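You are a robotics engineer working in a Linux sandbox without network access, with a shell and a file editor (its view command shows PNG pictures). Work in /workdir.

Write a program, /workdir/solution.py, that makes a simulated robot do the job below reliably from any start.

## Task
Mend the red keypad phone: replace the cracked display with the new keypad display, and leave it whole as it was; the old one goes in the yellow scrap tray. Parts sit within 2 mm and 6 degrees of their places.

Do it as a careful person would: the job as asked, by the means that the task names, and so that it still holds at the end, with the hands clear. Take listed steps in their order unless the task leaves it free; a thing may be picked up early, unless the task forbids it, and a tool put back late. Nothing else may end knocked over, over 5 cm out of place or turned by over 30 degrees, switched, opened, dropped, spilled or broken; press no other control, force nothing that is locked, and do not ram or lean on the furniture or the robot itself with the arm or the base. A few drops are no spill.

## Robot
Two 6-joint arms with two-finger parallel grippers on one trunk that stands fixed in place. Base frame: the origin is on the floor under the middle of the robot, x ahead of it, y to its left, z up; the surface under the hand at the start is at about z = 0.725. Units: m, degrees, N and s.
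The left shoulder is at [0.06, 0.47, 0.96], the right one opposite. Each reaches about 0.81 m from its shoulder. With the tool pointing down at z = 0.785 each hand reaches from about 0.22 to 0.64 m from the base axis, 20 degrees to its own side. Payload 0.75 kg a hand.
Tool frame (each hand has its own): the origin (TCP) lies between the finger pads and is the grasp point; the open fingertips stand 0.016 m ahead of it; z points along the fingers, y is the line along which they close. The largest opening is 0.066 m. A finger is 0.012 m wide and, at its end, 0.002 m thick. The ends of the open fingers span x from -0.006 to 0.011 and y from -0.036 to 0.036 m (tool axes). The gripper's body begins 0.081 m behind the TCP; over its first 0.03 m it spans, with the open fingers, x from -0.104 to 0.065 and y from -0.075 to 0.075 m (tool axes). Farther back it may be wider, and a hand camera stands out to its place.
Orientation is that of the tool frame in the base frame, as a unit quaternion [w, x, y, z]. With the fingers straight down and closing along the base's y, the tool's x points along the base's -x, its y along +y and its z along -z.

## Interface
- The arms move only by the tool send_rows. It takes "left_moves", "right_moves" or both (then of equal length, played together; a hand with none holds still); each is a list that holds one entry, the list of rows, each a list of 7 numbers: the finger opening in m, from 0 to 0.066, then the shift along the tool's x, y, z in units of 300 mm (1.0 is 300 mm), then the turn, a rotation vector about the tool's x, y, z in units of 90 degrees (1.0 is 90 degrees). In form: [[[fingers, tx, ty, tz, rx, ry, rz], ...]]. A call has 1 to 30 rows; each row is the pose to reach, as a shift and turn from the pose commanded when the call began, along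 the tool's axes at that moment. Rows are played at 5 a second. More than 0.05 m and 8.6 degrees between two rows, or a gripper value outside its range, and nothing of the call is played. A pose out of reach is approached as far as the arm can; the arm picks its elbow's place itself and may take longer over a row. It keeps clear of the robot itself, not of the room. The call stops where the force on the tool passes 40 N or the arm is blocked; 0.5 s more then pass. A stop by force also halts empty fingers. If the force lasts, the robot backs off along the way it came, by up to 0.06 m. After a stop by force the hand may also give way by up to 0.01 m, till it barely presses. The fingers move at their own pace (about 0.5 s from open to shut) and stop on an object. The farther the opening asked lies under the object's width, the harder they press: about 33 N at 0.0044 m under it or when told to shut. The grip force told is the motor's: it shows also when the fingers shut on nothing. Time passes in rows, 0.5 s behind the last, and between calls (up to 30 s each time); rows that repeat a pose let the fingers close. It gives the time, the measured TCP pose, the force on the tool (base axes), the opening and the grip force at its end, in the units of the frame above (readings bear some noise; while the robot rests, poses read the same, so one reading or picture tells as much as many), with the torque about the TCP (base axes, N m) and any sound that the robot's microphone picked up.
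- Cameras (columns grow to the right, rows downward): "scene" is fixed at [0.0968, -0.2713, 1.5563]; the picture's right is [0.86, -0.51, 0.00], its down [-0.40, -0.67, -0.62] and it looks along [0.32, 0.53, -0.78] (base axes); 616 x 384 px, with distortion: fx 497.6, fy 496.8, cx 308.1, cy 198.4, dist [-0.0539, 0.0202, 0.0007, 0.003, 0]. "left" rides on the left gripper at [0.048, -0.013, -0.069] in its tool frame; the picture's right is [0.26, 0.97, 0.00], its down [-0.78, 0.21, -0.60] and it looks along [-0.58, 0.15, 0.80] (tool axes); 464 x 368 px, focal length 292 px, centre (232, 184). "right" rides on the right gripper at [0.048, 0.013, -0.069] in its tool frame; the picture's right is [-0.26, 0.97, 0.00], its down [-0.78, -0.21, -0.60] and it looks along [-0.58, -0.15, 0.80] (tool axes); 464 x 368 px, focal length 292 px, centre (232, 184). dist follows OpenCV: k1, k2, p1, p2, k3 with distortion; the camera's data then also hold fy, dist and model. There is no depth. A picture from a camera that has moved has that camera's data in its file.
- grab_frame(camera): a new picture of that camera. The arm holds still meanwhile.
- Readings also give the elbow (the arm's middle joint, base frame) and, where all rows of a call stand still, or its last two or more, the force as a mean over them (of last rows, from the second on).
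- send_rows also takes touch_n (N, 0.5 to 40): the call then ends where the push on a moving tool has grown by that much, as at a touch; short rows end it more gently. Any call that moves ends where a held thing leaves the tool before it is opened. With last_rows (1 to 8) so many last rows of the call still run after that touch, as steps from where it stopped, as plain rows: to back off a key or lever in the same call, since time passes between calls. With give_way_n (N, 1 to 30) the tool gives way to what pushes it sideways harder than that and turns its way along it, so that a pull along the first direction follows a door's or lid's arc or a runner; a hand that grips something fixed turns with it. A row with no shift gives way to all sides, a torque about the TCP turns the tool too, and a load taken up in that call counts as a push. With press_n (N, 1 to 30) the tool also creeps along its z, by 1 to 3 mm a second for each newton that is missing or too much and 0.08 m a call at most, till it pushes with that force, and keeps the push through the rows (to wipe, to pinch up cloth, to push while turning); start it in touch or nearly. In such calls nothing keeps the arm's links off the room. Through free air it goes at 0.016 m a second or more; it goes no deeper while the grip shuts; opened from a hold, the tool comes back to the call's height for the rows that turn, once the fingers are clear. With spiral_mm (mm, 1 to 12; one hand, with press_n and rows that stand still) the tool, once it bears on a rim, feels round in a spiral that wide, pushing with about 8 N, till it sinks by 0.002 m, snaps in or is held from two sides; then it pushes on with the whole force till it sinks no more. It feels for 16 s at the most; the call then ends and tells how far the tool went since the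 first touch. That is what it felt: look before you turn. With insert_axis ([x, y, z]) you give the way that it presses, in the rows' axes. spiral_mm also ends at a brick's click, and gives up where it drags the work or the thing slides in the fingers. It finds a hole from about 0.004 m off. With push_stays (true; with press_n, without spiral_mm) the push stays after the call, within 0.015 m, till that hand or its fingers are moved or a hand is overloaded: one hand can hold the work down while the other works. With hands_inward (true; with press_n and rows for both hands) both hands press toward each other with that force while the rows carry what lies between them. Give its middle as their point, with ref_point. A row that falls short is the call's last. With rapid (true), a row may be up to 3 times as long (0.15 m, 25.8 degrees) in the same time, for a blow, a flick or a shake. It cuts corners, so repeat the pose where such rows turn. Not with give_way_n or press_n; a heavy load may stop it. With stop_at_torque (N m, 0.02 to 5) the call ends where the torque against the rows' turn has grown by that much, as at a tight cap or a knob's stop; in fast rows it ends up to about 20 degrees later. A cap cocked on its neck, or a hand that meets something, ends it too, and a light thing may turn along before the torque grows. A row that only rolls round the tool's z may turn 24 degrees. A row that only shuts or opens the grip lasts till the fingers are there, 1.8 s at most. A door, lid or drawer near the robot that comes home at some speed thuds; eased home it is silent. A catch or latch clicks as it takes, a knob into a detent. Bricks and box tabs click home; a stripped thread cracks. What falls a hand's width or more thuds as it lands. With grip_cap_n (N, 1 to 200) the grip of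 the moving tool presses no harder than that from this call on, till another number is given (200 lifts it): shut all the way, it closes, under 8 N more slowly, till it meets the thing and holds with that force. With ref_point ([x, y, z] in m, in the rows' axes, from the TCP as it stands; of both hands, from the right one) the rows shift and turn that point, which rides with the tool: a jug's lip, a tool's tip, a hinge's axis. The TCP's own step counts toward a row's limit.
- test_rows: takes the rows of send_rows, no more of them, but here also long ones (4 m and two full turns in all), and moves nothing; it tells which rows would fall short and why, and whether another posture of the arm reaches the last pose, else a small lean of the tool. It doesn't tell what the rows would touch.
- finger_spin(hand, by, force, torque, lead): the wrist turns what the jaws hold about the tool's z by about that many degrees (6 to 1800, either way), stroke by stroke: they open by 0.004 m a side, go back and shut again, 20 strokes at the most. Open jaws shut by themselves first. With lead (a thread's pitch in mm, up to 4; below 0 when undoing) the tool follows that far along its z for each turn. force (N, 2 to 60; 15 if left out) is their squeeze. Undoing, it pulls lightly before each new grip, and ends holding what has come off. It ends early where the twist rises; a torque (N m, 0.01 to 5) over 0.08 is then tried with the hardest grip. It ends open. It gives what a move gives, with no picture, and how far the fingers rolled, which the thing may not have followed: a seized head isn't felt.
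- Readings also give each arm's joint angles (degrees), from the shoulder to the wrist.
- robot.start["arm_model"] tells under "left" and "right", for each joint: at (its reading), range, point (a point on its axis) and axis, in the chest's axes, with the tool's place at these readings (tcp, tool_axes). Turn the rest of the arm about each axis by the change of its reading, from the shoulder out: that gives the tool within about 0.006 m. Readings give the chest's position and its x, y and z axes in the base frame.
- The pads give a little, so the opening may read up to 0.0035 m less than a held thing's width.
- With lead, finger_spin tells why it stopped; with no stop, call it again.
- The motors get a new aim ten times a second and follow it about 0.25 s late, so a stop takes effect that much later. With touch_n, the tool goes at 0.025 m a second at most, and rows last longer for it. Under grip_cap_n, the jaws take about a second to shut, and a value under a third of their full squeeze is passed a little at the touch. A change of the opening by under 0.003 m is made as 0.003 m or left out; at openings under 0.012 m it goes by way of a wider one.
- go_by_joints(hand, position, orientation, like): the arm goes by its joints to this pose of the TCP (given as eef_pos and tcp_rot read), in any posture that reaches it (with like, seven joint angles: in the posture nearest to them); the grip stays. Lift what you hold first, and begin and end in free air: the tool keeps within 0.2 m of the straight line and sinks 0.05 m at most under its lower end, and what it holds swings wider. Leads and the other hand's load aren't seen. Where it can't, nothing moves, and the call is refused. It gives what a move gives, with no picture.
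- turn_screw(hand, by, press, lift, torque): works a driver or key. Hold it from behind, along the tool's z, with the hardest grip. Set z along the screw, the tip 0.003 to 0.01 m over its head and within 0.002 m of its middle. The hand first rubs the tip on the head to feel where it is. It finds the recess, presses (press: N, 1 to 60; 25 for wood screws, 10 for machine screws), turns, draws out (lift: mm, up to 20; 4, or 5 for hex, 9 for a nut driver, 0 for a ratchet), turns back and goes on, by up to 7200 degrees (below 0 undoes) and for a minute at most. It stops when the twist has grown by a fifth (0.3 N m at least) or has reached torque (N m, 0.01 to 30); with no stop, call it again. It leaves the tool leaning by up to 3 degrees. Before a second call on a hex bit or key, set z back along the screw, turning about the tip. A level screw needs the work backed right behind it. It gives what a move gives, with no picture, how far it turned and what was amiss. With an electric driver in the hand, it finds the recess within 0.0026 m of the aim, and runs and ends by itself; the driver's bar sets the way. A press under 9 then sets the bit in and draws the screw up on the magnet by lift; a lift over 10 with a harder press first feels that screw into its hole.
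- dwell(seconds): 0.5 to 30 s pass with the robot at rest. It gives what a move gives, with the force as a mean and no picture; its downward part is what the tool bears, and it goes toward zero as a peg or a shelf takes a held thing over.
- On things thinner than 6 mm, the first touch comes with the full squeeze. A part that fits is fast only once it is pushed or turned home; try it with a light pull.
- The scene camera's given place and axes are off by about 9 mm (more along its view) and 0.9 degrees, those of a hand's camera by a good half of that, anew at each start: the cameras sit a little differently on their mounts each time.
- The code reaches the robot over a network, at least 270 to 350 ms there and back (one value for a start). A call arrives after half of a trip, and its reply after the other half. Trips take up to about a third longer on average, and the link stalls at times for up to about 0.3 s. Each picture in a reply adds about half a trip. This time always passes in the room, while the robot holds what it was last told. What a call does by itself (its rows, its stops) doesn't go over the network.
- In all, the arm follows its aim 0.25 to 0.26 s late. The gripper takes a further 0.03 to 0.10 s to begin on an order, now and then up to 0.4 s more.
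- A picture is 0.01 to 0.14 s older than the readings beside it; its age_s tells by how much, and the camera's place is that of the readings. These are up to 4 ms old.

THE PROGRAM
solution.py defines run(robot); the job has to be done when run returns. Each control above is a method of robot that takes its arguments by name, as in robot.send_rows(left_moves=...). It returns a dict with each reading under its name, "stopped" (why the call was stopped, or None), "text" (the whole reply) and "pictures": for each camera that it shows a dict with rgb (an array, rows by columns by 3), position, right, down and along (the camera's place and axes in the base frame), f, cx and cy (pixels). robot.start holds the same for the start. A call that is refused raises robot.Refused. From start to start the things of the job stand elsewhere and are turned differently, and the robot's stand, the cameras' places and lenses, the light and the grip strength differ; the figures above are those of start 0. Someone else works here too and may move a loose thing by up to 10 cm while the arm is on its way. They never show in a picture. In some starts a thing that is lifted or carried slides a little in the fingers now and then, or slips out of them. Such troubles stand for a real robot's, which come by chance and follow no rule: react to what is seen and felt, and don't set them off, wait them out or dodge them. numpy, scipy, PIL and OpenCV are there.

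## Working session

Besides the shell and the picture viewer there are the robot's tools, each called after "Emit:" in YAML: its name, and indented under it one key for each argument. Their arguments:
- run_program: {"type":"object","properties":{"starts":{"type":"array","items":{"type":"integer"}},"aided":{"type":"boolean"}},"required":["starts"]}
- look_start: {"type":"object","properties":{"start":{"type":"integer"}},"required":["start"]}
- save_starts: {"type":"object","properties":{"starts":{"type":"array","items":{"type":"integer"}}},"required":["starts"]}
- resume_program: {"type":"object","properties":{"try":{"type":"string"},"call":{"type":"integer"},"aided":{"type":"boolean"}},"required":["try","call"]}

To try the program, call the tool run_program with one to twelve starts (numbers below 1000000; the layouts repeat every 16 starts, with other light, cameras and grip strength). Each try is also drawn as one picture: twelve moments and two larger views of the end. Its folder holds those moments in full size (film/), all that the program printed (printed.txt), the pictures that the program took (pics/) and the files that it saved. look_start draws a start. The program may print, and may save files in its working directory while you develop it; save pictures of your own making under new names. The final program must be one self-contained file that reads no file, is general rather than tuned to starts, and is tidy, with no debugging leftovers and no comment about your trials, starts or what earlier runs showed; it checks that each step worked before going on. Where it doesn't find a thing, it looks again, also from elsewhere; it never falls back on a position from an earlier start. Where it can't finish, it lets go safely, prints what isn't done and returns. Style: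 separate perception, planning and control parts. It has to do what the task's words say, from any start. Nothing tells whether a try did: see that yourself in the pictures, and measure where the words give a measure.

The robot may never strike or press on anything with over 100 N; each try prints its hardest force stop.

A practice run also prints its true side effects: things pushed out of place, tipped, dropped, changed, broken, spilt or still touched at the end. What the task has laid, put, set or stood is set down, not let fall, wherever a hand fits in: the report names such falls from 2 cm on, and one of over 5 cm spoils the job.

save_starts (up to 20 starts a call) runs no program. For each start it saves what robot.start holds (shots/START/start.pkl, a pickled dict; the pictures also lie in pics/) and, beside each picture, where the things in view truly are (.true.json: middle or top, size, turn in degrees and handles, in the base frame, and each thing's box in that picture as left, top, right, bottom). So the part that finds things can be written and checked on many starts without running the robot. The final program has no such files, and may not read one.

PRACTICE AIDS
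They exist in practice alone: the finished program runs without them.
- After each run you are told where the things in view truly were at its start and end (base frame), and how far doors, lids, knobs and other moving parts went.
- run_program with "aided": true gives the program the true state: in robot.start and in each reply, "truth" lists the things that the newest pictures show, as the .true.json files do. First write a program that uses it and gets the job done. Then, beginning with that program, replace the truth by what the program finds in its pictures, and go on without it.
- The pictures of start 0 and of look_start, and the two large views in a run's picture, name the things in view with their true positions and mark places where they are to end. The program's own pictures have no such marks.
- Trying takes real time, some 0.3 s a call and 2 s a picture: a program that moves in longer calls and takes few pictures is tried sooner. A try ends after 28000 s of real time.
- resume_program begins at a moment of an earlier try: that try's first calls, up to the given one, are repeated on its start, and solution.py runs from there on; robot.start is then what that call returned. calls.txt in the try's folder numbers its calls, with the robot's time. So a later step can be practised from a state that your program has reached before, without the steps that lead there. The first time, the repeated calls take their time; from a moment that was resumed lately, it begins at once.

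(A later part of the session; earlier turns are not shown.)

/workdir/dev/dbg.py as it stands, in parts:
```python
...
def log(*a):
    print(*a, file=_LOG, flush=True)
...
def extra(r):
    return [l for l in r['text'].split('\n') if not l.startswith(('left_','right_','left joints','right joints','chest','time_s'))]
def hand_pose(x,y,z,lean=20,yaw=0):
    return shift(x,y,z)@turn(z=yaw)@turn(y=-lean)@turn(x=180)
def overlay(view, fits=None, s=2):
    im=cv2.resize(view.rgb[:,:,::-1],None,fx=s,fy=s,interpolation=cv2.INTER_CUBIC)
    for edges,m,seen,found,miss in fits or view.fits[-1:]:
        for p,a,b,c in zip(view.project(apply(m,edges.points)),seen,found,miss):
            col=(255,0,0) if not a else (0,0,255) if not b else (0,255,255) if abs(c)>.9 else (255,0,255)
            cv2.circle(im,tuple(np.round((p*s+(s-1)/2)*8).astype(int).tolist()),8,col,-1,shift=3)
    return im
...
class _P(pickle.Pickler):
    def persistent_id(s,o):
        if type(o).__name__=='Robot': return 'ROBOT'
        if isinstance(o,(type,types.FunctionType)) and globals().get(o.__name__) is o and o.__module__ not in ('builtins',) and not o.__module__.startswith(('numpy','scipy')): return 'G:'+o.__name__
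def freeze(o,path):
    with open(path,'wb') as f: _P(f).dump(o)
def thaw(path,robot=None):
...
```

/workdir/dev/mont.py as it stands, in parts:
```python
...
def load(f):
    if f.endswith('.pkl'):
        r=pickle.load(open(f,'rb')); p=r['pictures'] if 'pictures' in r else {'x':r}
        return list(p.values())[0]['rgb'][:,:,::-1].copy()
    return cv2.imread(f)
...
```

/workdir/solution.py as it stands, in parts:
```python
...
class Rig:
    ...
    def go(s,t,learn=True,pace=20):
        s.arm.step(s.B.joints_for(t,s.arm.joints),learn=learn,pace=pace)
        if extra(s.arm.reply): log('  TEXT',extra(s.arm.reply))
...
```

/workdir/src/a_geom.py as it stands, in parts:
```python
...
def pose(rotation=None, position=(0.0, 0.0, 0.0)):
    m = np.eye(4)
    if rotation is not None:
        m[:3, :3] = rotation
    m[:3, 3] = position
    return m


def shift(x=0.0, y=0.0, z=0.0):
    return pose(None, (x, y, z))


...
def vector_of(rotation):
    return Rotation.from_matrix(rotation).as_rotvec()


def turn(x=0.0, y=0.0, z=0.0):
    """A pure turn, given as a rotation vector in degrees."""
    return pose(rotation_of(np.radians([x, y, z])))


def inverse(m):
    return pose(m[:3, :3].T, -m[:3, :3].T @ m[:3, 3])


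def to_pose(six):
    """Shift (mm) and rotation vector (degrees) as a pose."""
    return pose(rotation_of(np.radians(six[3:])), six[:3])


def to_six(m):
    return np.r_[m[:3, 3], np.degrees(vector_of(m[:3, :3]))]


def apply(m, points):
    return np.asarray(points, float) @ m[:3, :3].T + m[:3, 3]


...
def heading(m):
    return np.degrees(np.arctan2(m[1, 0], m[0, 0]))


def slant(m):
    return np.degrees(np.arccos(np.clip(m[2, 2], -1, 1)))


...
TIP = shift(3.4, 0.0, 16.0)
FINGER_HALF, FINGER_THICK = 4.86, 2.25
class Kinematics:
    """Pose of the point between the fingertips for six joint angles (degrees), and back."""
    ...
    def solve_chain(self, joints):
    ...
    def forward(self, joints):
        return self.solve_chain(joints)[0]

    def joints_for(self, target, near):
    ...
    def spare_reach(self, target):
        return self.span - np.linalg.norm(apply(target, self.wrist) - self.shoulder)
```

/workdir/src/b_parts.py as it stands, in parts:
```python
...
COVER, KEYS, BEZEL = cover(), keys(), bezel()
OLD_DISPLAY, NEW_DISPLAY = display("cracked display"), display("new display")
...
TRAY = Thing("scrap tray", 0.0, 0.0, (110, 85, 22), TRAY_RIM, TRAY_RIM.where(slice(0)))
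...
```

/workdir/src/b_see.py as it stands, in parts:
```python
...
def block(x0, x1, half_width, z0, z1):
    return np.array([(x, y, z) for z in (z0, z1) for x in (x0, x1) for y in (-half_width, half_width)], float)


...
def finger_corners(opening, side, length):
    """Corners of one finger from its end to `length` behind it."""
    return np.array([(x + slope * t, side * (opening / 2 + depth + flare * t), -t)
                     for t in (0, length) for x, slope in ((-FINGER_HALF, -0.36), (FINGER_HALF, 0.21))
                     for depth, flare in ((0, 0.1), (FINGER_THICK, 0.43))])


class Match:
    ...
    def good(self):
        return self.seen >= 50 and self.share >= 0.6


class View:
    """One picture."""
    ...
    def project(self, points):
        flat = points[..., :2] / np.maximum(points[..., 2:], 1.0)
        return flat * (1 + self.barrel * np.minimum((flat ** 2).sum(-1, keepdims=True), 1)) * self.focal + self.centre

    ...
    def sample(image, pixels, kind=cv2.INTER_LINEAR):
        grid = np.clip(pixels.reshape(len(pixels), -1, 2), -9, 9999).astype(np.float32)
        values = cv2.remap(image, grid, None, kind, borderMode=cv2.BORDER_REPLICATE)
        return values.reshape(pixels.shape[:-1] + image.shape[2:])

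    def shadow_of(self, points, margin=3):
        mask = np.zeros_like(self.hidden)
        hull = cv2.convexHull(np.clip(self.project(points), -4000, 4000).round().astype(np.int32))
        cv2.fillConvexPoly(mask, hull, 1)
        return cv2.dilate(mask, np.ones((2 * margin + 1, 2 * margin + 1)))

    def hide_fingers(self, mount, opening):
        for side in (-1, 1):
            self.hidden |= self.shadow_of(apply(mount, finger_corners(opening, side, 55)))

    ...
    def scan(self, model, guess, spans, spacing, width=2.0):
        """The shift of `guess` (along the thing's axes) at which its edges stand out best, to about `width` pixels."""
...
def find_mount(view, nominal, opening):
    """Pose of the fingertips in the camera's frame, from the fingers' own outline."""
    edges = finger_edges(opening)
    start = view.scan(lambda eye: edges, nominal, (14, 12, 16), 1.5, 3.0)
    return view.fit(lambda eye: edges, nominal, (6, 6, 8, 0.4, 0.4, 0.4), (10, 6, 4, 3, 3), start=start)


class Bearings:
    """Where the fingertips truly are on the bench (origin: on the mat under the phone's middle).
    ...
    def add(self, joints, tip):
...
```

```bash
cd /workdir && grep -h -i -E "pop|click|thud|stop|short|meet" runs/0{10,16,22}_start3/log.txt runs/01[2-5]*/log.txt 2>/dev/null | cut -c1-330 | head -20; python3 - <<'EOF'
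import pickle
s=pickle.load(open('/workdir/shots/4/start.pkl','rb')); print(s['text'][:200])
EOF
grep -l "Refused\|refused" runs/*/printed.txt | head; cat dev/e9.py
```

```text
  TEXT ['heard: pop']
  TEXT ['heard: pop']
  TEXT ['heard: pop']
  TEXT ["left hand out of reach, approached as far as the arm can: row 2 (row 2: the arm would meet the robot's body; short by 0.01 m and 0.0 degrees)"]
  TEXT ["left hand out of reach, approached as far as the arm can: row 2 (row 2: the arm would meet the robot's body; short by 0.003 m and 0.0 degrees)"]
  TEXT ["left hand out of reach, approached as far as the arm can: row 2 (row 2: the arm would meet the robot's body; short by 0.004 m and 0.0 degrees)"]
  TEXT ["left hand out of reach, approached as far as the arm can: row 1 (row 1: the arm would meet the robot's body; short by 0.011 m and 2.0 degrees)"]
  TEXT ["left hand out of reach, approached as far as the arm can: row 1 (row 1: the arm would meet the robot's body; short by 0.013 m and 2.0 degrees)"]
  TEXT ["left hand out of reach, approached as far as the arm can: row 1 (row 1: the arm would meet the robot's body; short by 0.012 m and 2.0 degrees)"]
  TEXT ["left hand out of reach, approached as far as the arm can: row 1 (row 1: the arm would meet the robot's body; short by 0.013 m and 2.0 degrees)"]
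  TEXT ["left hand out of reach, approached as far as the arm can: row 1 (row 1: the arm would meet the robot's body; short by 0.014 m and 2.0 degrees)"]
  TEXT ["left hand out of reach, approached as far as the arm can: row 1 (row 1: the arm would meet the robot's body; short by 0.013 m and 2.0 degrees)"]
  TEXT ["left hand out of reach, approached as far as the arm can: row 2 (row 2: the arm would meet the robot's body; short by 0.01 m and 1.0 degrees)"]
  TEXT ["left hand out of reach, approached as far as the arm can: row 2 (row 2: the arm would meet the robot's body; short by 0.006 m and 1.0 degrees)"]
  TEXT ["left hand out of reach, approached as far as the arm can: row 2 (row 2: the arm would meet the robot's body; short by 0.005 m and 1.0 degrees)"]
  TEXT ["left hand out of reach, approached as far as the arm can: row 5 (row 5: the arm would meet the robot's body; short by 0.01 m and 6.0 degrees)"]
{'stopped': None, 'text': 'left hand would fall short: row 1, 2, 3, 4, 5, 6, 7, 8, 9, 10, 11, 12, 13, 14, 15, 21 (row 1: joint 2 at its end (1 is at the shoulder); short by 0.057 m and 5.0 degrees; no clear posture reaches the last pose from here; it does with the tool turned by [-11.0, 11.0, 0.0] degrees about the base axes)', 
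{'stopped': None, 'text': "left hand would fall short: row 8, 9, 10, 11, 12, 13, 14, 15, 16, 17, 18, 19, 20, 21 (row 8: the arm would meet the robot's body; short by 0.004 m and 0.0 degrees; no clear posture reaches the last pose from here)", 'left hand would fall short': "row 8, 9, 10, 11, 12, 13, 14, 15, 16, 17, 18, 19, 20, 21
{'stopped': None, 'text': "left hand would fall short: row 9, 10, 11, 12, 13, 14, 15, 16, 17, 18, 19, 20, 21 (row 9: the arm would meet the robot's body; short by 0.004 m and 0.0 degrees; no clear posture reaches the last pose from here)", 'left hand would fall short': "row 9, 10, 11, 12, 13, 14, 15, 16, 17, 18, 19, 20, 21 (row 
{'stopped': None, 'text': "left hand would fall short: row 21 (row 21: the arm would meet the robot's body; short by 0.009 m and 0.0 degrees; no clear posture reaches the last pose from here; it does with the tool turned by [14.0, 0.0, 5.0] degrees about the base axes)", 'left hand would fall short': "row 21 (row 21: the arm wou
time_s: 0.0
left_eef_pos: [0.3413, 0.089, 1.0058]
left_tcp_rot: [-0.008, 0.002, 1.0, 0.01]
left_ft_force: [0.2, 0.1, 0.7]
left_moment: [0.02, -0.02, 0.04]
left_opening: 0.0659
left_grip_force: 0.1
lef
runs/014_start3/printed.txt
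def run(robot):
    R=Rig(robot,'left',load='/workdir/runs/010_start3/pre.state'); A=R.arm; R.n=20
    R.grip(0,grip_cap_n=20)
    R.go(hand_pose(0,0,45),learn=False); R.go(hand_pose(0,0,70)); R.snap('up')
    R.go(hand_pose(50,185,60)); R.fine(hand_pose(50,185,20),1)
    for z in (14,11,9,7,5,3,1):
        R.go(hand_pose(50,185,z),learn=False); R.snap('down%d'%z); t=truth({'truth':R.truth},'red front cover'); log(z,R.tip()[:3,3],A.force,t['centre'],t['foot_top_z'],t['tilt'])
    R.grip(66); R.go(hand_pose(50,185,60),learn=False); R.snap('parked'); R.things()
    R.go(hand_pose(0,0,70)); R.look(); R.things()
    R.save('open')
    for p in [(0,0,45),(-25,0,45),(25,0,45),(-10,20,50),(-10,-20,50),(-20,0,45,5),(0,0,50,45)]:
        R.go(hand_pose(*p)); R.look(use=False)
```

```bash
cd /workdir && cat > src/b_plan.py <<'EOF'


# ---------------------------------------------------------------- planning

class Trouble(Exception):
    """A step did not work out."""


MAT = np.array([(-108.0, -228.0), (108.0, 228.0)])
FIXTURES = [np.array([(-80, -42), (80, 42)]), np.array([(-18, -112), (18, -78)])] + [
    np.array([(x - 15, y - 13), (x + 15, y + 13)]) for x in (-50, 50) for y in (100, 185)]
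TRAY_INSIDE, TRAY_FLOOR = np.array([52.0, 39.5]), 4.0
GRIPPER_HEEL = np.array([(-107.4, y, -97.0) for y in (-75, 75)])
STAND_FRONT, STAND_TOP = 210.0, 836.0
WORKING_POSTURE = np.array([45.0, 20.0, 80.0, -20.0, 50.0, -130.0])
LEANS = range(-12, 36, 3)


def hand_pose(lean, yaw=0.0):
    """Fingers down and leaning ahead, with the camera on the far side."""
    return turn(z=yaw) @ turn(y=-lean) @ turn(x=180)


def level(m):
    return pose(None, m[:3, 3]) @ turn(z=heading(m))


def in_phone(where):
    return abs(where[0, 3]) < 60 and abs(where[1, 3]) < 30 and where[2, 3] > 20


def in_tray(where, tray):
    return (np.abs((inverse(tray) @ where)[:2, 3]) < TRAY_INSIDE - 12).all()


def box_round(points, margin=0.0):
    return np.array([points[:, :2].min(0) - margin, points[:, :2].max(0) + margin])


def overlap(a, b):
    return (a[0] < b[1]).all() and (b[0] < a[1]).all()


def room_for(thing, where):
    """Boxes on the mat that a thing needs: for itself with its tab, and for the fingers that grip it."""
    length, width = thing.size[:2] / 2
    return (box_round(apply(where, block(-length - 3, length + 3, width + 3, 0, 0))),
            box_round(apply(where, block(-18, 12, width + 13, 0, 0))))


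def stand_clearance(tip):
    heel = apply(tip, GRIPPER_HEEL)
    return np.maximum(heel[:, 0] - STAND_FRONT, heel[:, 2] - STAND_TOP).min()


class Grip:
    """How a hand holds a part: `tip` is the pose of the fingertips in the part's frame."""

    def __init__(self, hand, part, lean, yaw):
        self.hand, self.lean = hand, lean
        self.tip = shift(z=part.foot + FINGER_HALF * abs(np.sin(np.radians(lean)))) @ hand_pose(lean, yaw)


class Planner:
    """Chooses hands, grips and places. All poses are in the bench's frame."""

    def __init__(self, hands, places):
        self.hands, self.places = hands, places

    @staticmethod
    def strain(hand, tip):
        """A cost that grows as a pose nears the end of the arm's reach or the robot's own stand."""
        tip = hand.bearings.bench @ tip
        spare, clear = hand.arm.kin.spare_reach(tip), stand_clearance(tip)
        if spare < 8 or clear < 0 or tip[0, 0] < 0:
            return np.inf
        return max(0, 45 - spare) ** 2 / 60 + max(0, 20 - clear) ** 2 / 40

    @staticmethod
    def reaches(hand, tip):
        kin = hand.arm.kin
        joints = hand.bearings.joints_for(tip, WORKING_POSTURE)
        arrives = np.abs(to_six(inverse(tip) @ hand.bearings.tip(joints))).max() < 0.1
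        within = (joints > kin.range[:, 0] + 4).all() and (joints < kin.range[:, 1] - 4).all()
        return arrives and within and stand_clearance(kin.forward(joints)) > 4

    def cheapest(self, options):
        """Of options (cost, hand, fingertip poses, result), the result of the cheapest that can be done."""
        ranked = [(cost + (0 if hand.at_work else 6) + max(self.strain(hand, tip) for tip in tips), hand, tips, result)
                  for cost, hand, tips, result in options]
        for cost, hand, tips, result in sorted(ranked, key=lambda option: option[0])[:60]:
            if cost < np.inf and all(self.reaches(hand, tip) for tip in tips):
                log('   plan cost %.1f' % cost, hand.name, 'spare', [int(hand.arm.kin.spare_reach(hand.bearings.bench @ t)) for t in tips], 'clear', [int(stand_clearance(hand.bearings.bench @ t)) for t in tips])  #DEV
                return result
        return None

    def grips(self, part, where):
        """The grips, with their costs, in which a part can be taken from where it is."""
        for hand, lean, yaw in itertools.product(self.hands, LEANS, (0, 180)):
            grip = Grip(hand, part, lean, yaw)
            if self.strain(hand, where @ grip.tip) < np.inf:
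                yield (lean - 10) ** 2 / 25, grip

    def free_spots(self, part):
        """Free places on the mat, with their costs."""
        rooms = [room_for(thing, where) for thing, where in self.places.items()
                 if thing is not part and not in_phone(where)]
        solid = FIXTURES + [body for body, _ in rooms]
        for x, y in itertools.product(range(-80, 81, 10), range(-207, 208, 5)):
            body, fingers = room_for(part, shift(x, y))
            if ((body[0] >= MAT[0]).all() and (body[1] <= MAT[1]).all()
                    and not any(overlap(body, box) or overlap(fingers, box) for box in solid)
                    and not any(overlap(body, box) for _, box in rooms)):
                yield np.hypot(x, y) / 25 + (6 if y < 0 else 0), shift(x, y)

    @staticmethod
    def at_seat(part, tip):
        return [part.seat @ tip, part.seat @ turn(y=part.tilt) @ tip]

    def parking(self, part, where):
        """A grip, and a spot on the mat from which the part can later be fitted."""
        spots = list(self.free_spots(part))
        if not in_phone(where):
            spots = [(cost, spot) for cost, spot in spots[::3] if self.fitting(part, spot)]
        back = in_phone(where) and part is not OLD_DISPLAY
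        return self.cheapest(
            (cost + far, grip.hand, [where @ grip.tip, spot @ grip.tip] + back * self.at_seat(part, grip.tip), (grip, spot))
            for cost, grip in self.grips(part, where) for far, spot in spots)

    def spot_for_held(self, part, hand):
        return self.cheapest((far, hand, [spot @ inverse(hand.grasp)], spot) for far, spot in self.free_spots(part))

    def fitting(self, part, where):
        """A grip in which a part can be both taken and fitted."""
        return self.cheapest((cost, grip.hand, [where @ grip.tip] + self.at_seat(part, grip.tip), grip)
                             for cost, grip in self.grips(part, where))

    def tray_poses(self, part, tip):
        """Poses, with their costs, in which a part held so stands on the tray's floor with the fingers clear of its rim."""
        tray = self.places[TRAY]
        fingers = np.vstack([apply(tip, finger_corners(part.size[1] + 6, side, 20)) for side in (-1, 1)])
        for yaw, pitch in itertools.product(range(-180, 180, 12), (0, 8, 16)):
            turned = turn(z=yaw) @ turn(y=-pitch * np.sign(tip[0, 0]))
            low, high = box_round(apply(turned, np.vstack([part.corners, fingers])))
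            margin = (TRAY_INSIDE - (high - low) / 2).min()
            lift = TRAY_FLOOR - apply(turned, part.corners)[:, 2].min()
            yield pitch / 2 + max(0, 8 - margin), tray @ shift(*(-(low + high) / 2), lift) @ turned

    def scrapping(self, part, where):
        """A grip in which a part can be both taken and laid in the tray."""
        return self.cheapest((cost + more, grip.hand, [where @ grip.tip, place @ grip.tip], grip)
                             for cost, grip in self.grips(part, where) for more, place in self.tray_poses(part, grip.tip))

    def place_in_tray(self, part, hand):
        tip = inverse(hand.grasp)
        return self.cheapest((cost, hand, [place @ tip], place) for cost, place in self.tray_poses(part, tip))

    def viewpoint(self, hand, point, distance):
        """A pose from which the hand's camera sees a point ahead of the fingers."""
        poses = (((lean - 20) ** 2 / 60 + abs(yaw) / 8, shift(*point) @ hand_pose(lean, yaw) @ shift(0.47 * distance - 5, 0, -distance))
                 for lean in range(5, 61, 5) for yaw in range(-60, 61, 15))
        return self.cheapest((cost, hand, [tip], tip) for cost, tip in poses)
EOF
cat > src/c_arm.py <<'EOF'


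# ----------------------------------------------------------------- control

class Arm:
    """Moves one arm in the frame of its own readings, making up for the friction of its joints.

    A joint follows its command only once that is a certain way (the slack) off a middle
    value (the sag); both are learnt from the readings as the arm moves.
    """

    STIFFNESS = np.array([1.0, 4.1, 3.0, 0.6, 1.6, 0.5])  # N m for each degree

    def __init__(self, robot, name):
        self.robot, self.name = robot, name
        self.kin = Kinematics(robot.start, name)
        self.slack = np.array([0.38, 0.6, 0.5, 0.2, 0.2, 0.4])
        self.sag = np.zeros(6)
        self.fingers = 66.0
        self.take_reading(robot.start)
        self.command = self.tip
        self.rest()

    def rest(self):
        self.aim, self.sense = self.joints, np.zeros(6)

    def take_reading(self, reply):
        w, x, y, z = reply[self.name + "_tcp_rot"]
        tool = pose(Rotation.from_quat([x, y, z, w]).as_matrix(), np.array(reply[self.name + "_eef_pos"]) * 1000)
        self.tip = tool @ TIP
        self.joints = self.kin.joints_for(self.tip, np.array(reply[self.name + "_joint angles"])[self.kin.moving])
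        self.opening = reply[self.name + "_opening"] * 1000
        self.text = reply["text"]
        self.force = np.array(reply[self.name + "_ft_force"]); self.reply = reply  #DEV
        if extra(reply) and reply["time_s"] > 0: log('      TEXT', extra(reply))  #DEV

    def play(self, tips, **options):
        """Plays one row for each commanded pose of the fingertips."""
        back = TIP @ inverse(self.command)
        sixes = [to_six(back @ tip @ inverse(TIP)) for tip in tips]
        rows = [[self.fingers / 1000, *(six[:3] / 300).tolist(), *(six[3:] / 90).tolist()] for six in sixes]
        try:
            reply = self.robot.send_rows(**{self.name + "_moves": [rows]}, **options)
        except self.robot.Refused as refusal:
            raise Trouble(f"a move was refused ({refusal})") from refusal
        self.take_reading(reply)
        self.command = tips[-1]
        if reply["stopped"] or "out of reach" in self.text:
            self.command = self.kin.forward(self.joints - self.sag)
            self.rest()
            raise Trouble(f"a move ended early ({reply['stopped'] or 'out of reach'})")

    def set_fingers(self, opening, **options):
        self.fingers = min(float(opening), 66.0)
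        self.play([self.command] * 3, **options)

    def jump(self, tip, like):
        """Goes through free air by the joints, into the posture nearest to `like`."""
        tool = tip @ inverse(TIP)
        x, y, z, w = Rotation.from_matrix(tool[:3, :3]).as_quat().tolist()
        try:
            reply = self.robot.go_by_joints(hand=self.name, position=(tool[:3, 3] / 1000).tolist(),
                                            orientation=[w, x, y, z], like=np.insert(like, 2, 0.0).tolist())
        except self.robot.Refused as refusal:
            raise Trouble(f"a move was refused ({refusal})") from refusal
        self.take_reading(reply)
        self.command = tip
        self.sag = np.array([0.0, 0.6, 0.3, 0.0, 0.1, 0.0])
        self.rest()

    def move(self, goal, pace, learn):
        """Goes straight to the joint angles `goal` and ends with every joint in the middle of its slack."""
        last = self.joints
        sense = np.sign(goal - last) * (np.abs(goal - last) > 0.03)
        start = self.kin.forward(last)
        way = to_six(inverse(start) @ self.kin.forward(goal))
        count = int(np.clip(np.ceil(max(np.linalg.norm(way[:3]) / pace, np.linalg.norm(way[3:]) / 4.5)), 1, 28))
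        tips = []
        for k in range(1, count + 1):
            joints = self.kin.joints_for(start @ to_pose(way * k / count), last)
            if count > 1:
                sense = np.clip((joints - last) / 0.05, -1, 1)
            tips.append(self.kin.forward(joints - self.sag + sense * self.slack))
            last = joints
        self.play(tips + tips[-1:] + [self.kin.forward(goal - self.sag)])
        self.rest()
        if learn:
            miss = np.clip(self.joints - goal, -0.6, 0.6) * (np.abs(sense) > 0.99)
            self.sag += 0.45 * miss
            self.slack = np.clip(self.slack - 0.2 * miss * sense, 0.05, 1.3)

    def trace(self, path, forces):
        """Goes through a path of joint angles while it pushes with the given forces (N, base axes)."""
        tips = []
        for joints, force in zip(path, forces):
            self.sense = np.clip(self.sense + (joints - self.aim) / 0.04, -1, 1)
            self.aim = joints
            torque = np.degrees(self.kin.solve_chain(joints)[1][:3].T @ force) / 1000
            tips.append(self.kin.forward(joints - self.sag + self.sense * self.slack + torque / self.STIFFNESS))
        self.play(tips)
EOF
cat > src/c_hand.py <<'EOF'


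TRAVEL_HEIGHT = 50.0
SQUEEZE = 25.0
RESTING = (4, 4, 3, 1.5, 1.5, 4)
IN_FINGERS = (3, 1.5, 3, 3, 6, 1.5)


class Hand:
    """An arm with its camera: looks at things and handles them, in the bench's frame."""

    def __init__(self, robot, name):
        self.robot, self.name = robot, name
        self.arm = Arm(robot, name)
        self.mount = inverse(View(robot.start["pictures"][name]).camera) @ self.arm.tip
        self.bearings = None
        self.at_work = self.calibrated = False
        self.held = self.grasp = None

    # Looking

    def tip(self):
        return self.bearings.tip(self.arm.joints)

    def camera(self):
        return self.tip() @ inverse(self.mount)

    def picture(self, bare=False):
        view = View(self.robot.grab_frame(camera=self.name)["pictures"][self.name]) if not DEV else dev_picture(self)  #DEV
        #FINAL view = View(self.robot.grab_frame(camera=self.name)["pictures"][self.name])
        if not bare:
            view.hide_fingers(self.mount, self.arm.opening)
        return view

    def calibrate(self):
        """Finds how the camera sits on the hand."""
        view = self.picture(bare=True)
        match = find_mount(view, self.mount, self.arm.opening)
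        log('   mount', to_six(inverse(self.mount) @ match.pose), '%.2f %d' % (match.share, match.seen), view.spread); dev_save(view)  #DEV
        if match.share < 0.7:
            raise Trouble(f"the {self.name} camera does not make out the fingers")
        self.mount, self.calibrated = match.pose, True

    def find_bench(self, model):
        """Takes bearings on the vice, which may be some centimetres from where it is expected."""
        view = self.picture()
        expected = inverse(self.camera())
        starts = [m for m, _ in view.sweep(model, expected, 70, 2.0) if (inverse(expected) @ m)[0, 0] > 0]
        matches = [view.fit(model, m, (20, 20, 20, 5, 5, 5), (16, 10, 6, 4, 3, 3)) for m in [expected] + starts]
        match = max(matches, key=lambda m: m.seen * m.share)
        log('   bench', to_six(inverse(expected) @ match.pose), '%.2f %d' % (match.share, match.seen)); dev_save(view)  #DEV
        if match.share < 0.7 or match.seen < 120:
            raise Trouble("the vice is not where it was expected")
        self.bearings.add(self.arm.joints, inverse(match.pose) @ self.mount)

    def measure(self, thing, guess, sigma, spans):
        """The pose of a thing near `guess`, or None. Over the phone the same picture corrects the bearings."""
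        view = self.picture()
        bench = inverse(self.camera())
        start = view.scan(thing.edges, bench @ guess, spans, 1.0)
        match = view.fit(thing.edges, bench @ guess, sigma, (6, 4, 3, 3), start=start)
        note = '%.2f %d' % (match.share, match.seen)  #DEV
        if abs(self.tip()[1, 3]) < 40 and match.good():
            hidden = view.shadow_of(apply(match.pose, thing.corners * (1.1, 1, 1)))
            vice = view.fit(bench_edges, bench, (2, 2, 2, 0.5, 0.5, 0.5), (8, 5, 3, 3), hidden)
            note += ' / %.2f %d dpred %s' % (vice.share, vice.seen, (inverse(vice.pose) @ self.mount)[:3, 3] - self.tip()[:3, 3])  #DEV
            if vice.good():
                self.bearings.add(self.arm.joints, inverse(vice.pose) @ self.mount)
        dev_save(view); found = self.camera() @ match.pose  #DEV
        log('   ', view.name, thing.name[:7], 'off' if in_phone(found) else 'at', to_six(inverse(thing.seat) @ found if in_phone(found) else found), note)  #DEV
        return self.camera() @ match.pose if match.good() else None

    def see(self, thing, guess, span=4):
        where = self.measure(thing, guess, RESTING, (span, span, 0))
        if where is None:
            raise Trouble(f"the {thing.name} is not where it was expected")
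        return where

    def see_held(self):
        """Measures anew how the held part sits in the fingers, and returns its pose."""
        self.check_hold()
        where = self.measure(self.held, self.tip() @ self.grasp, IN_FINGERS, (7, 1, 4))
        if where is None:
            raise Trouble(f"the {self.held.name} is not seen in the fingers")
        self.grasp = inverse(self.tip()) @ where
        log('        grasp', to_six(inverse(self.grasp) @ turn(x=180)), 'op %.1f' % self.arm.opening, 'F', self.arm.force)  #DEV
        return where

    def holds(self):
        return self.held is not None and -4.5 < self.arm.opening - self.held.size[1] < 1.5

    def check_hold(self):
        if not self.holds():
            raise Trouble(f"the fingers do not hold the {self.held.name}")

    # Moving

    def move(self, tip, pace=20.0, learn=True):
        self.arm.move(self.bearings.joints_for(tip, self.arm.joints), pace, learn)

    def trace(self, steps):
        """Goes through steps of a fingertip pose and a force to push with."""
        path = [self.bearings.joints_for(tip, self.arm.joints) for tip, _ in steps]
        self.arm.trace(path, [self.bearings.bench[:3, :3] @ force for _, force in steps])

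    def rise(self, height=TRAVEL_HEIGHT):
        if self.tip()[2, 3] < height - 4:
            self.move(shift(z=height - self.tip()[2, 3]) @ self.tip(), pace=10.0)

    def travel(self, tip):
        """Goes, clear of all on the mat, to a pose or to over it."""
        self.rise()
        self.move(shift(z=max(0.0, TRAVEL_HEIGHT - tip[2, 3])) @ tip)

    def settle(self, tip, tolerance, tries=4):
        """Moves till the fingertips are within `tolerance` (mm and degrees, bench axes) of a pose."""
        for _ in range(tries):
            self.move(tip, pace=8.0)
            log('        settle', self.miss(tip))  #DEV
            if (np.abs(self.miss(tip)) < tolerance).all():
                break

    def miss(self, tip):
        now = self.tip()
        return np.r_[now[:3, 3] - tip[:3, 3], np.degrees(vector_of(now[:3, :3] @ tip[:3, :3].T))]

    def come_to_work(self, tip):
        joints = self.bearings.joints_for(shift(z=40) @ tip, WORKING_POSTURE)
        self.arm.jump(self.arm.kin.forward(joints), joints)
        self.at_work = True
        self.arm.fingers = 66.0
        self.move(tip)

    def retire(self):
        """Goes up and aside, out of the other arm's way."""
        kin = self.arm.kin
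        if self.at_work:
            self.rise(110.0)
        aside = shift(340.0, 0.8 * kin.shoulder[1], kin.shoulder[2] + 20) @ turn(y=180)
        self.arm.jump(aside, kin.joints_for(aside, np.array([20.0, 0.0, 100.0, 0.0, 80.0, 20.0])))
        self.at_work = False

    # Handling

    def take(self, part, where, grip):
        """Grips a part that lies near `where`, and lifts it."""
        def target():
            return (level(where) if slant(where) < 2.5 else where) @ shift(z=0.4 * in_phone(where)) @ grip.tip

        self.arm.fingers = min(part.size[1] + 9, 66.0)
        self.travel(shift(z=20) @ target())
        where = self.see(part, where, 9)
        if self.miss(target())[2] > 25:
            self.move(shift(z=16) @ target())
            where = self.see(part, where)
        self.settle(shift(z=part.size[2] + 1) @ target(), (1.8, 1.5, 2, 1, 1, 1))
        where = self.see(part, where)
        tolerance = np.array([1.8, 1.5, 0.4, 0.6, 1.2, 0.7])
        for _ in range(3):
            self.settle(target(), tolerance)
            where = self.see(part, where)
            if (np.abs(self.miss(target())) < 1.3 * tolerance).all():
                break
        self.held, self.grasp = part, inverse(self.tip()) @ where
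        self.arm.set_fingers(0, grip_cap_n=SQUEEZE)
        self.check_hold()
        self.move(shift(z=12) @ self.tip(), pace=3.0, learn=False)
        self.see_held()

    def let_go(self):
        """Opens the fingers and lifts them off the part; returns where it should lie."""
        part, where = self.held, self.tip() @ self.grasp
        self.held = None
        self.arm.set_fingers(part.size[1] + 7)
        self.move(shift(z=16) @ self.tip(), pace=5.0, learn=False)
        return where

    def set_down(self, place):
        """Lowers the held part onto what is under `place` till it rests there, and lets go."""
        self.travel(place @ inverse(self.grasp))
        self.see_held()
        tip = place @ inverse(self.grasp)
        self.settle(shift(z=9) @ tip, (2, 1.5, 2, 1, 1, 1), tries=2)
        self.move(shift(z=3) @ tip, pace=4.0, learn=False)
        for depth in (0.5, 2.5, 4.5, 6.5):
            self.move(shift(z=-depth) @ tip, pace=2.0, learn=False)
            log('        down', self.miss(tip), self.arm.force)  #DEV
            if self.miss(tip)[2] > 1.2 - depth:
                break
        self.check_hold()
        return self.let_go()

    def insert(self):
        """Works the held part into its place, far end first. Tells whether it went in."""
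        part = self.held
        short, home = -1.6 * part.slide, 0.4 * part.slide

        def at(x, y=0.0, z=0.0, pitch=part.tilt, yaw=0.0):
            rise = part.size[0] / 2 * np.sin(np.radians(pitch))
            return part.seat @ shift(x, y, z + rise) @ turn(y=pitch, z=yaw) @ inverse(self.grasp)

        self.travel(at(short, z=part.depth + 8))
        self.see_held()
        self.move(at(short, z=part.depth + 8))
        self.see_held()
        self.settle(at(short, z=part.depth + 3), (1.0, 1.0, 1.2, 0.5, 0.7, 0.35))
        self.see_held()
        down, along = np.array([0.0, 0.0, -1.0]), np.array([part.slide, 0.0, 0.0])
        heights = np.linspace(part.depth + 2, 0, 6)
        sweep = 1.8 * np.sin(np.arange(1, 13) * np.pi / 6)
        self.trace([(at(short, z=z), down * 2 * (z < 0.1)) for z in heights]
                   + [(at(short, y), down * 2.5) for y in sweep]
                   + [(at(x), down * 2.5 + along) for x in (short / 2, 0, home, home)])
        log('      ends', ends(part, self.see_held()))  #DEV
        pitches = np.r_[np.linspace(part.tilt, 0, 13)[1:], np.zeros(5)]
        self.trace([(at(home, 0.5 * np.sin(i * np.pi / 2), 0.0, pitch, 0.4 * np.sin(i * np.pi / 3)), down * 4 + along)
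                    for i, pitch in enumerate(pitches)])
        where = self.see_held()
        log('      ends', ends(part, where))  #DEV
        return standing_off(part, where) < min(0.65 * part.depth, 1.5)

    def press(self, part):
        """Pushes a part home with a fingertip on each of its sides. Tells whether it clicked."""
        lean = np.degrees(np.arcsin(self.tip()[0, 2]))
        corner = FINGER_HALF * np.sin(np.radians(lean))
        touch = part.seat @ shift(np.sign(lean) * FINGER_HALF * min(1, abs(lean) / 4), 0, part.size[2] + abs(corner)) @ hand_pose(lean)
        self.arm.set_fingers(2 * part.rails - FINGER_THICK)
        self.settle(shift(z=3) @ touch, (1.5, 0.7, 1, 0.7, 1.5, 1.5))
        self.see(part, part.seat)  #DEV
        clicked = False
        for force in (5, 10, 15, 20, 25):
            self.trace([(touch, (0, 0, -force * share)) for share in (0.8, 1, 1)])
            log('      press', force, self.arm.force, self.miss(touch))  #DEV
            if "click" in self.arm.text:
                clicked = True
                break
        self.move(shift(z=16) @ touch, pace=5.0, learn=False)
        return clicked


def standing_off(part, where):
    """How far the highest corner of a part stands above its place in the phone."""
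    return apply(inverse(part.seat) @ where, part.corners[:4])[:, 2].max()


def ends(part, where):  #DEV
    return apply(inverse(part.seat) @ where, part.corners[:4])[:, 2]  #DEV
EOF
cat > src/d_job.py <<'EOF'


# --------------------------------------------------------------------- job

TABLE = shift(450.0, 0.0, 727.0)
LOOKOUTS = [(0, -130, 0), (0, 130, 0), (0, 0, 0), (-60, -200, 0), (60, -90, 0), (-60, 90, 0), (60, 200, 0)]


def shows_cracks(view, where):
    """Whether the screen of the display at `where` (camera frame) is broken up by cracks."""
    spots = np.stack(np.meshgrid(np.arange(-15, 16.0), np.arange(-11, 12.0), [4.9]), -1)[:, :, 0]
    shade = view.sample(view.image, view.project(apply(where, spots))).mean(2)
    return (shade - cv2.GaussianBlur(shade, (0, 0), 5)).std() > 0.06 * shade.mean()


class Repair:
    """The steps of the job, and what is known of where the loose things are."""

    def __init__(self, robot):
        self.robot = robot
        self.hands = [Hand(robot, "left"), Hand(robot, "right")]
        self.places = {part: part.seat for part in (COVER, KEYS, BEZEL, OLD_DISPLAY)}
        self.unsure = {NEW_DISPLAY, TRAY}
        self.plan = Planner(self.hands, self.places)

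    def worker(self):
        return next((hand for hand in self.hands if hand.at_work), None)

    def find_phone(self):
        for hand in self.hands:
            hand.retire()
        view = View(self.robot.grab_frame(camera="scene")["pictures"]["scene"])
        found, score = view.sweep(phone_edges, inverse(view.camera) @ TABLE, 320, 4.0)[0]
        if score < 0.65:
            raise Trouble("the phone is not to be seen")
        found = view.camera @ found
        for hand in self.hands:
            hand.bearings = Bearings(hand.arm.kin, found if found[0, 0] > 0 else found @ turn(z=180))
        self.use(self.plan.parking(COVER, COVER.seat)[0].hand)

    def use(self, hand):
        """Brings a hand over the phone with its bearings taken, the other one out of its way."""
        other = self.worker()
        if other is hand:
            return
        log('USE', hand.name)  #DEV
        if other:
            other.retire()
            if not hand.bearings.sightings:
                hand.bearings = Bearings(hand.arm.kin, other.bearings.bench)
        hand.come_to_work(self.plan.viewpoint(hand, (0, 0, 0), 110))
        if not hand.calibrated:
            hand.calibrate()
        hand.find_bench(phone_edges if in_phone(self.places[COVER]) else bench_edges)

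    def planned(self, plan, *arguments):
        """Makes a plan and brings in the hand that it names; plans again once that hand knows its bearings."""
        for _ in range(3):
            result = plan(*arguments)
            if result is None:
                return None
            hand = (result[0] if isinstance(result, tuple) else result).hand
            if hand.at_work:
                return result
            self.use(hand)
        return None

    def spot_in(self, hand, view, thing, point):
        """The pose of a thing that a picture shows round `point`, or None."""
        bench = inverse(hand.camera())
        frames = [(shift(point[0], point[1], 0 if thing is TRAY else 3), 150)]
        if thing is not TRAY and abs(point[1]) < 60:
            frames += [(shift(z=28), 60), (shift(z=12), 80)]
        matches = [view.fit(thing.edges, start, (5, 5, 1.5 if thing is TRAY else 6, 2, 2, 5), (6, 4, 3, 3))
                   for frame, span in frames for start, score in view.sweep(thing.edges, bench @ frame, span, 2.0) if score > 0.35]
        matches = [m for m in matches if m.good() and m.whole > 0.5]
        log('   spot', thing.name, [(to_six(hand.camera() @ m.pose).round(), '%.2f %.2f' % (m.share, m.whole)) for m in matches])  #DEV
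        if thing in (OLD_DISPLAY, NEW_DISPLAY):
            matches = [m for m in matches if shows_cracks(view, m.pose) == (thing is OLD_DISPLAY)]
        return hand.camera() @ max(matches, key=lambda m: m.whole).pose if matches else None

    def locate(self, thing):
        """Where a thing is; if that is in doubt, it is looked for, from one place after another."""
        if thing not in self.unsure:
            return self.places[thing]
        points = ([self.places[thing][:3, 3]] if thing in self.places else []) + LOOKOUTS
        for hand, point in itertools.product(sorted(self.hands, key=lambda h: not h.at_work), points):
            tip = self.plan.viewpoint(hand, point, 130)
            if tip is None:
                continue
            self.use(hand)
            hand.arm.fingers = 66.0
            hand.travel(tip)
            view = hand.picture()
            where = self.spot_in(hand, view, thing, point)
            dev_save(view)  #DEV
            if where is not None:
                self.unsure.discard(thing)
                self.places[thing] = where
                return where
        raise Trouble(f"the {thing.name} is not to be found")

    def park(self, part):
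        """Sets a part down on a free spot of the mat."""
        plan = self.planned(self.plan.parking, part, self.locate(part))
        if plan is None:
            raise Trouble(f"no hand can lay the {part.name} aside")
        grip, spot = plan
        log('PARK', part.name, grip.hand.name, grip.lean, spot[:2, 3])  #DEV
        grip.hand.take(part, self.places[part], grip)
        self.places[part] = grip.hand.set_down(spot)
        self.places[part] = grip.hand.see(part, self.places[part])

    def pick_up(self, part, plan):
        """Takes a part in the grip that `plan` gives; where there is none, by way of the mat."""
        grip = self.planned(plan, part, self.locate(part))
        if grip is None:
            self.park(part)
            grip = self.planned(plan, part, self.places[part])
        if grip is None:
            raise Trouble(f"no hand can take the {part.name} where it has to go")
        log('PICK', part.name, grip.hand.name, grip.lean)  #DEV
        grip.hand.take(part, self.places[part], grip)
        return grip.hand

    def take_off(self, part):
        if in_phone(self.locate(part)):
            self.park(part)

    def scrap(self, part):
        self.locate(NEW_DISPLAY)
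        if not in_tray(self.locate(part), self.locate(TRAY)):
            hand = self.pick_up(part, self.plan.scrapping)
            place = self.plan.place_in_tray(part, hand)
            self.places[part] = hand.set_down(place)
            self.places[part] = hand.see(part, self.places[part], 8)

    def fit(self, part):
        where = self.locate(part)
        if not in_phone(where) or standing_off(part, where) > 0.6 * part.depth:
            hand = self.pick_up(part, self.plan.fitting)
            for _ in range(4):
                if hand.insert():
                    break
            self.places[part] = hand.let_go()
        hand = self.worker()
        self.places[part] = where = hand.see(part, self.places[part])
        log('      ends', ends(part, where))  #DEV
        if part.rails:
            hand.press(part)
            self.places[part] = where = hand.see(part, self.places[part])
            log('      ends', ends(part, where))  #DEV

    def steps(self):
        return ([(self.take_off, part) for part in (COVER, KEYS, BEZEL)] + [(self.scrap, OLD_DISPLAY)]
                + [(self.fit, part) for part in (NEW_DISPLAY, BEZEL, KEYS, COVER)])
EOF
cat > dev/dbg2.py <<'EOF'

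DEV=True; _N=[0]
def dev_picture(hand):
    r=hand.robot.grab_frame(camera=hand.name); _N[0]+=1; p=r['pictures'][hand.name]; v=View(p); v.name='v%03d'%_N[0]; v.rgb=p['rgb']; v.fits=[]
    v.d=dict(pictures={hand.name:p},truth=r.get('truth',[]),mount=hand.mount,opening=hand.arm.opening,tip=hand.tip(),grasp=hand.grasp,held=hand.held and hand.held.name,time=r['time_s'])
    v.hand=hand
    return v
def dev_save(v):
    v.d['tip']=v.hand.tip(); pickle.dump(v.d,open(v.name+'.pkl','wb')); cv2.imwrite(v.name+'.jpg',overlay(v,v.fits or None) if v.fits else v.rgb[:,:,::-1])
def dev_count(robot):
    robot._n=0
    for name in ('send_rows','grab_frame','go_by_joints'):
        def wrap(f):
            def g(**k):
                robot._n+=1; return f(**k)
            return g
        setattr(robot,name,wrap(getattr(robot,name)))
EOF
python3 - <<'EOF'
s=open('/workdir/dev/dbg.py').read()
s=s.replace("""def hand_pose(x,y,z,lean=20,yaw=0):
    return shift(x,y,z)@turn(z=yaw)@turn(y=-lean)@turn(x=180)
""","")
s=s.replace("        if type(o).__name__=='Robot': return 'ROBOT'\n","        if type(o).__name__=='Robot': return 'ROBOT'\n        for k in ('COVER','KEYS','BEZEL','OLD_DISPLAY','NEW_DISPLAY','TRAY'):\n            if o is globals().get(k): return 'G:'+k\n")
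open('/workdir/dev/dbg.py','w').write(s)
EOF
cat > dev/build.sh <<'EOF'
#!/bin/sh
cd /workdir; cat src/a_geom.py src/b_see.py src/b_parts.py src/b_plan.py src/c_arm.py src/c_hand.py src/d_job.py dev/dbg.py dev/dbg2.py $1 > solution.py; python3 -m py_compile solution.py
EOF
cat > dev/m1.py <<'EOF'
def run(robot):
    import traceback
    dev_count(robot)
    J=Repair(robot)
    try:
        J.find_phone()
        for k,(step,part) in enumerate(J.steps()):
            freeze((J,_N[0]),'s%d.state'%k); log('STEP',k,step.__name__,part.name,'call',robot._n,'t',J.worker().arm.reply['time_s'])
            step(part)
        J.worker().retire()
    except Exception: log(traceback.format_exc())
EOF
dev/build.sh dev/m1.py
```

```text
(no output)
```

Emit:
run_program:
  starts: [3]
  aided: true

```text
start 3: the simulator could not run this start; take another
```

```bash
cd /workdir && d=$(ls -d runs/* | tail -1); echo $d; cut -c1-200 $d/log.txt | head -150
```

```text
runs/025_start3
```

```bash
cd /workdir && ls -la --time-style=full-iso runs/025_start3 runs/025_start3/* | head -40; cat runs/025_start3/printed.txt runs/025_start3/calls.txt 2>/dev/null | head; ls -la --time-style=full-iso solution.py; ps aux --sort=-%cpu | head -8; uptime; free -m
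```

```text
-rw-r--r-- 1 agent agent     0 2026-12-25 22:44:22.827771457 +0000 runs/025_start3/log.txt
-rw-r--r-- 1 agent agent     0 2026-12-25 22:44:22.411736109 +0000 runs/025_start3/printed.txt
-rw-r--r-- 1 agent agent 55894 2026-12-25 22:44:22.098231395 +0000 runs/025_start3/solution.py

runs/025_start3:
total 72
drwxr-xr-x  4 agent agent  4096 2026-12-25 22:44:22.827771457 +0000 .
drwxr-xr-x 27 agent agent  4096 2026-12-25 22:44:22.091771426 +0000 ..
drwxr-xr-x  2 agent agent  4096 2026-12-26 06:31:02.420952433 +0000 .link
-rw-r--r--  1 agent agent     0 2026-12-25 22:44:22.827771457 +0000 log.txt
drwxr-xr-x  2 agent agent  4096 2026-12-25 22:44:22.438062828 +0000 pics
-rw-r--r--  1 agent agent     0 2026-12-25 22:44:22.411736109 +0000 printed.txt
-rw-r--r--  1 agent agent 55894 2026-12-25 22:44:22.098231395 +0000 solution.py

runs/025_start3/pics:
total 912
drwxr-xr-x 2 agent agent   4096 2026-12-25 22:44:22.438062828 +0000 .
drwxr-xr-x 4 agent agent   4096 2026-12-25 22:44:22.827771457 +0000 ..
-rw-r--r-- 1 agent agent    196 1970-01-01 00:00:00.000000000 +0000 000_left.json
-rw-r--r-- 1 agent agent 298931 1970-01-01 00:00:00.000000000 +0000 000_left.png
-rw-r--r-- 1 agent agent    199 1970-01-01 00:00:00.000000000 +0000 000_right.json
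-rw-r--r-- 1 agent agent 246846 1970-01-01 00:00:00.000000000 +0000 000_right.png
-rw-r--r-- 1 agent agent    275 1970-01-01 00:00:00.000000000 +0000 000_scene.json
-rw-r--r-- 1 agent agent 363751 1970-01-01 00:00:00.000000000 +0000 000_scene.png
-rw-r--r-- 1 agent agent 55894 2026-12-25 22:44:00.951770534 +0000 solution.py
USER       PID %CPU %MEM    VSZ   RSS TTY      STAT START   TIME COMMAND
root         1  0.1  0.3  64804 13036 ?        S<Ll Dec25   1:07 /process_api --firecracker-init --addr 0.0.0.0:2024 --max-ws-buffer-size 32768 --block-local-connections --log-vsock-port 5002 --control-vsock-port 5001 --listen-vsock-port 2024 --tcp-readiness-only --auth-required
root      3569  0.0  0.0      0     0 ?        I    06:31   0:00 [kdamond.0]
root      3130  0.0  0.0      0     0 ?        I    Dec25   0:01 [kworker/0:0-cgroup_pidlist_destroy]
root      3128  0.0  0.0      0     0 ?        I    Dec25   0:01 [kworker/1:1-virtio_vsock]
root        41  0.0  0.0      0     0 ?        S    Dec25   0:01 [kcompactd0]
root        15  0.0  0.0      0     0 ?        I    Dec25   0:01 [rcu_preempt]
 06:31:25 up  9:31,  0 users,  load average: 0.06, 0.01, 0.00
               total        used        free      shared  buff/cache   available
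Mem:            3984         253        3803          13         101        3731
Swap:              0           0           0
```

```bash
cd /workdir
python3 - <<'EOF'
s=open('/workdir/dev/dbg2.py').read()
s=s[:s.index('def dev_count')]+'''import threading
_BEAT=[time.time(),time.time()]
def _watch():
    while True:
        time.sleep(2)
        if time.time()-_BEAT[0]>150 or time.time()-_BEAT[1]>2400: log('WATCHDOG'); os._exit(3)
threading.Thread(target=_watch,daemon=True).start()
class Robot:
    """my own counting wrapper; leaves the real object untouched"""
    def __init__(s,real): s.real=real; s.calls=0; s.start=real.start; s.Refused=real.Refused
    def _do(s,f,k):
        s.calls+=1; r=f(**k); _BEAT[0]=time.time(); return r
    def send_rows(s,**k): return s._do(s.real.send_rows,k)
    def grab_frame(s,**k): return s._do(s.real.grab_frame,k)
    def go_by_joints(s,**k): return s._do(s.real.go_by_joints,k)
'''
open('/workdir/dev/dbg2.py','w').write(s)
s=open('/workdir/dev/m1.py').read()
s=s.replace("dev_count(robot)","robot=Robot(robot)").replace("robot._n","robot.calls")
open('/workdir/dev/m1.py','w').write(s)
EOF
dev/build.sh dev/m1.py
cat > tmp/pl.py <<'EOF'
import os,json,glob; os.chdir('/workdir/tmp'); open('log.txt','w').close()
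exec(open('/workdir/solution.py').read())
class Fake: Refused=KeyError
for i in (0,1,2,4,5,6,8,9,10,11,12,13):
    _BEAT[0]=time.time()
    r=Fake(); r.start=pickle.load(open(f'/workdir/shots/{i}/start.pkl','rb'))
    T=json.load(open(glob.glob(f'/workdir/shots/{i}/pics/*scene.true.json')[0])); T=T if isinstance(T,list) else T['things']; T={t['name']:t for t in T}
    c=np.array(T['phone vice']['centre'])*1000; c[2]=729; J=Repair(r); t0=time.time()
    for h in J.hands: h.bearings=Bearings(h.arm.kin,shift(*c))
    t=T['yellow scrap tray']; J.places[TRAY]=shift(*(np.array(t['centre'][:2])*1000-c[:2]))@turn(z=t['yaw']+90); J.places[NEW_DISPLAY]=shift(0,-95,7)
    out=[]
    def work(h):
        for o in J.hands: o.at_work=o is h
    for p in (COVER,KEYS,BEZEL):
        g,s=J.plan.parking(p,p.seat); J.places[p]=s; work(g.hand); out.append('%s%d(%d,%d)'%(g.hand.name[0],g.lean,*s[:2,3]))
    g=J.plan.scrapping(OLD_DISPLAY,OLD_DISPLAY.seat); out.append(g and '%s%d'%(g.hand.name[0],g.lean)); g and work(g.hand)
    for p in (NEW_DISPLAY,BEZEL,KEYS,COVER):
        g=J.plan.fitting(p,J.places[p]); out.append(g and '%s%d'%(g.hand.name[0],g.lean)); g and work(g.hand)
    print(i,c[:2],out,'%.1fs'%(time.time()-t0),flush=True)
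EOF
timeout 400 python3 tmp/pl.py
```

```text
0 [370. 170.] ['l9(0,143)', 'l6(0,78)', 'l9(60,-77)', 'l9', 'l9', 'l9', 'l6', 'l9'] 0.4s
1 [470.  70.] ['l9(0,143)', 'l9(0,78)', 'l12(-60,-77)', 'l27', 'l30', 'l12', 'l9', 'l9'] 0.4s
2 [370.  20.] ['l9(0,143)', 'l6(0,78)', 'r15(60,-77)', 'r12', 'r15', 'r15', 'l6', 'l9'] 0.5s
4 [320.  20.] ['l3(20,143)', 'l0(10,78)', 'r6(60,-77)', 'r6', 'r-3', 'r6', 'l0', 'l3'] 0.4s
5 [370. 120.] ['l9(0,143)', 'l6(0,78)', 'l9(60,-77)', 'l15', 'l9', 'l9', 'l6', 'l9'] 0.4s
6 [420.  70.] ['l9(0,143)', 'l9(0,78)', 'l24(60,-77)', 'l-6', 'l18', 'l24', 'l9', 'l9'] 0.8s
8 [370. -30.] ['l12(0,143)', 'l6(0,78)', 'r9(60,-77)', 'r9', 'r9', 'r9', 'r12', 'l12'] 0.5s
9 [470. -30.] ['l30(0,143)', 'r12(-60,-77)', 'r21(60,-77)', 'r18', 'r21', 'r21', 'r12', 'l30'] 0.4s
10 [520. 120.] ['l9(0,143)', 'l9(0,78)', 'l12(-60,-77)', 'l24', 'l24', 'l12', 'l9', 'l9'] 0.4s
11 [420. 120.] ['l9(0,143)', 'l9(0,78)', 'l9(-60,-77)', 'l12', 'l9', 'l9', 'l9', 'l9'] 0.4s
12 [420. 170.] ['l9(0,143)', 'l9(0,78)', 'l9(-60,-77)', 'l12', 'l9', 'l9', 'l9', 'l9'] 0.4s
13 [420. -30.] ['r9(30,-157)', 'r9(60,-77)', 'r27(0,78)', 'r9', 'r12', 'r27', 'r9', 'r9'] 0.6s
```

```bash
cd /workdir && sed -i 's/block(-18, 12, width + 13, 0, 0)/block(-18, 12, width + 12, 0, 0)/' src/b_plan.py && dev/build.sh dev/m1.py && grep -n "setattr" solution.py
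```

```text
(no output)
```

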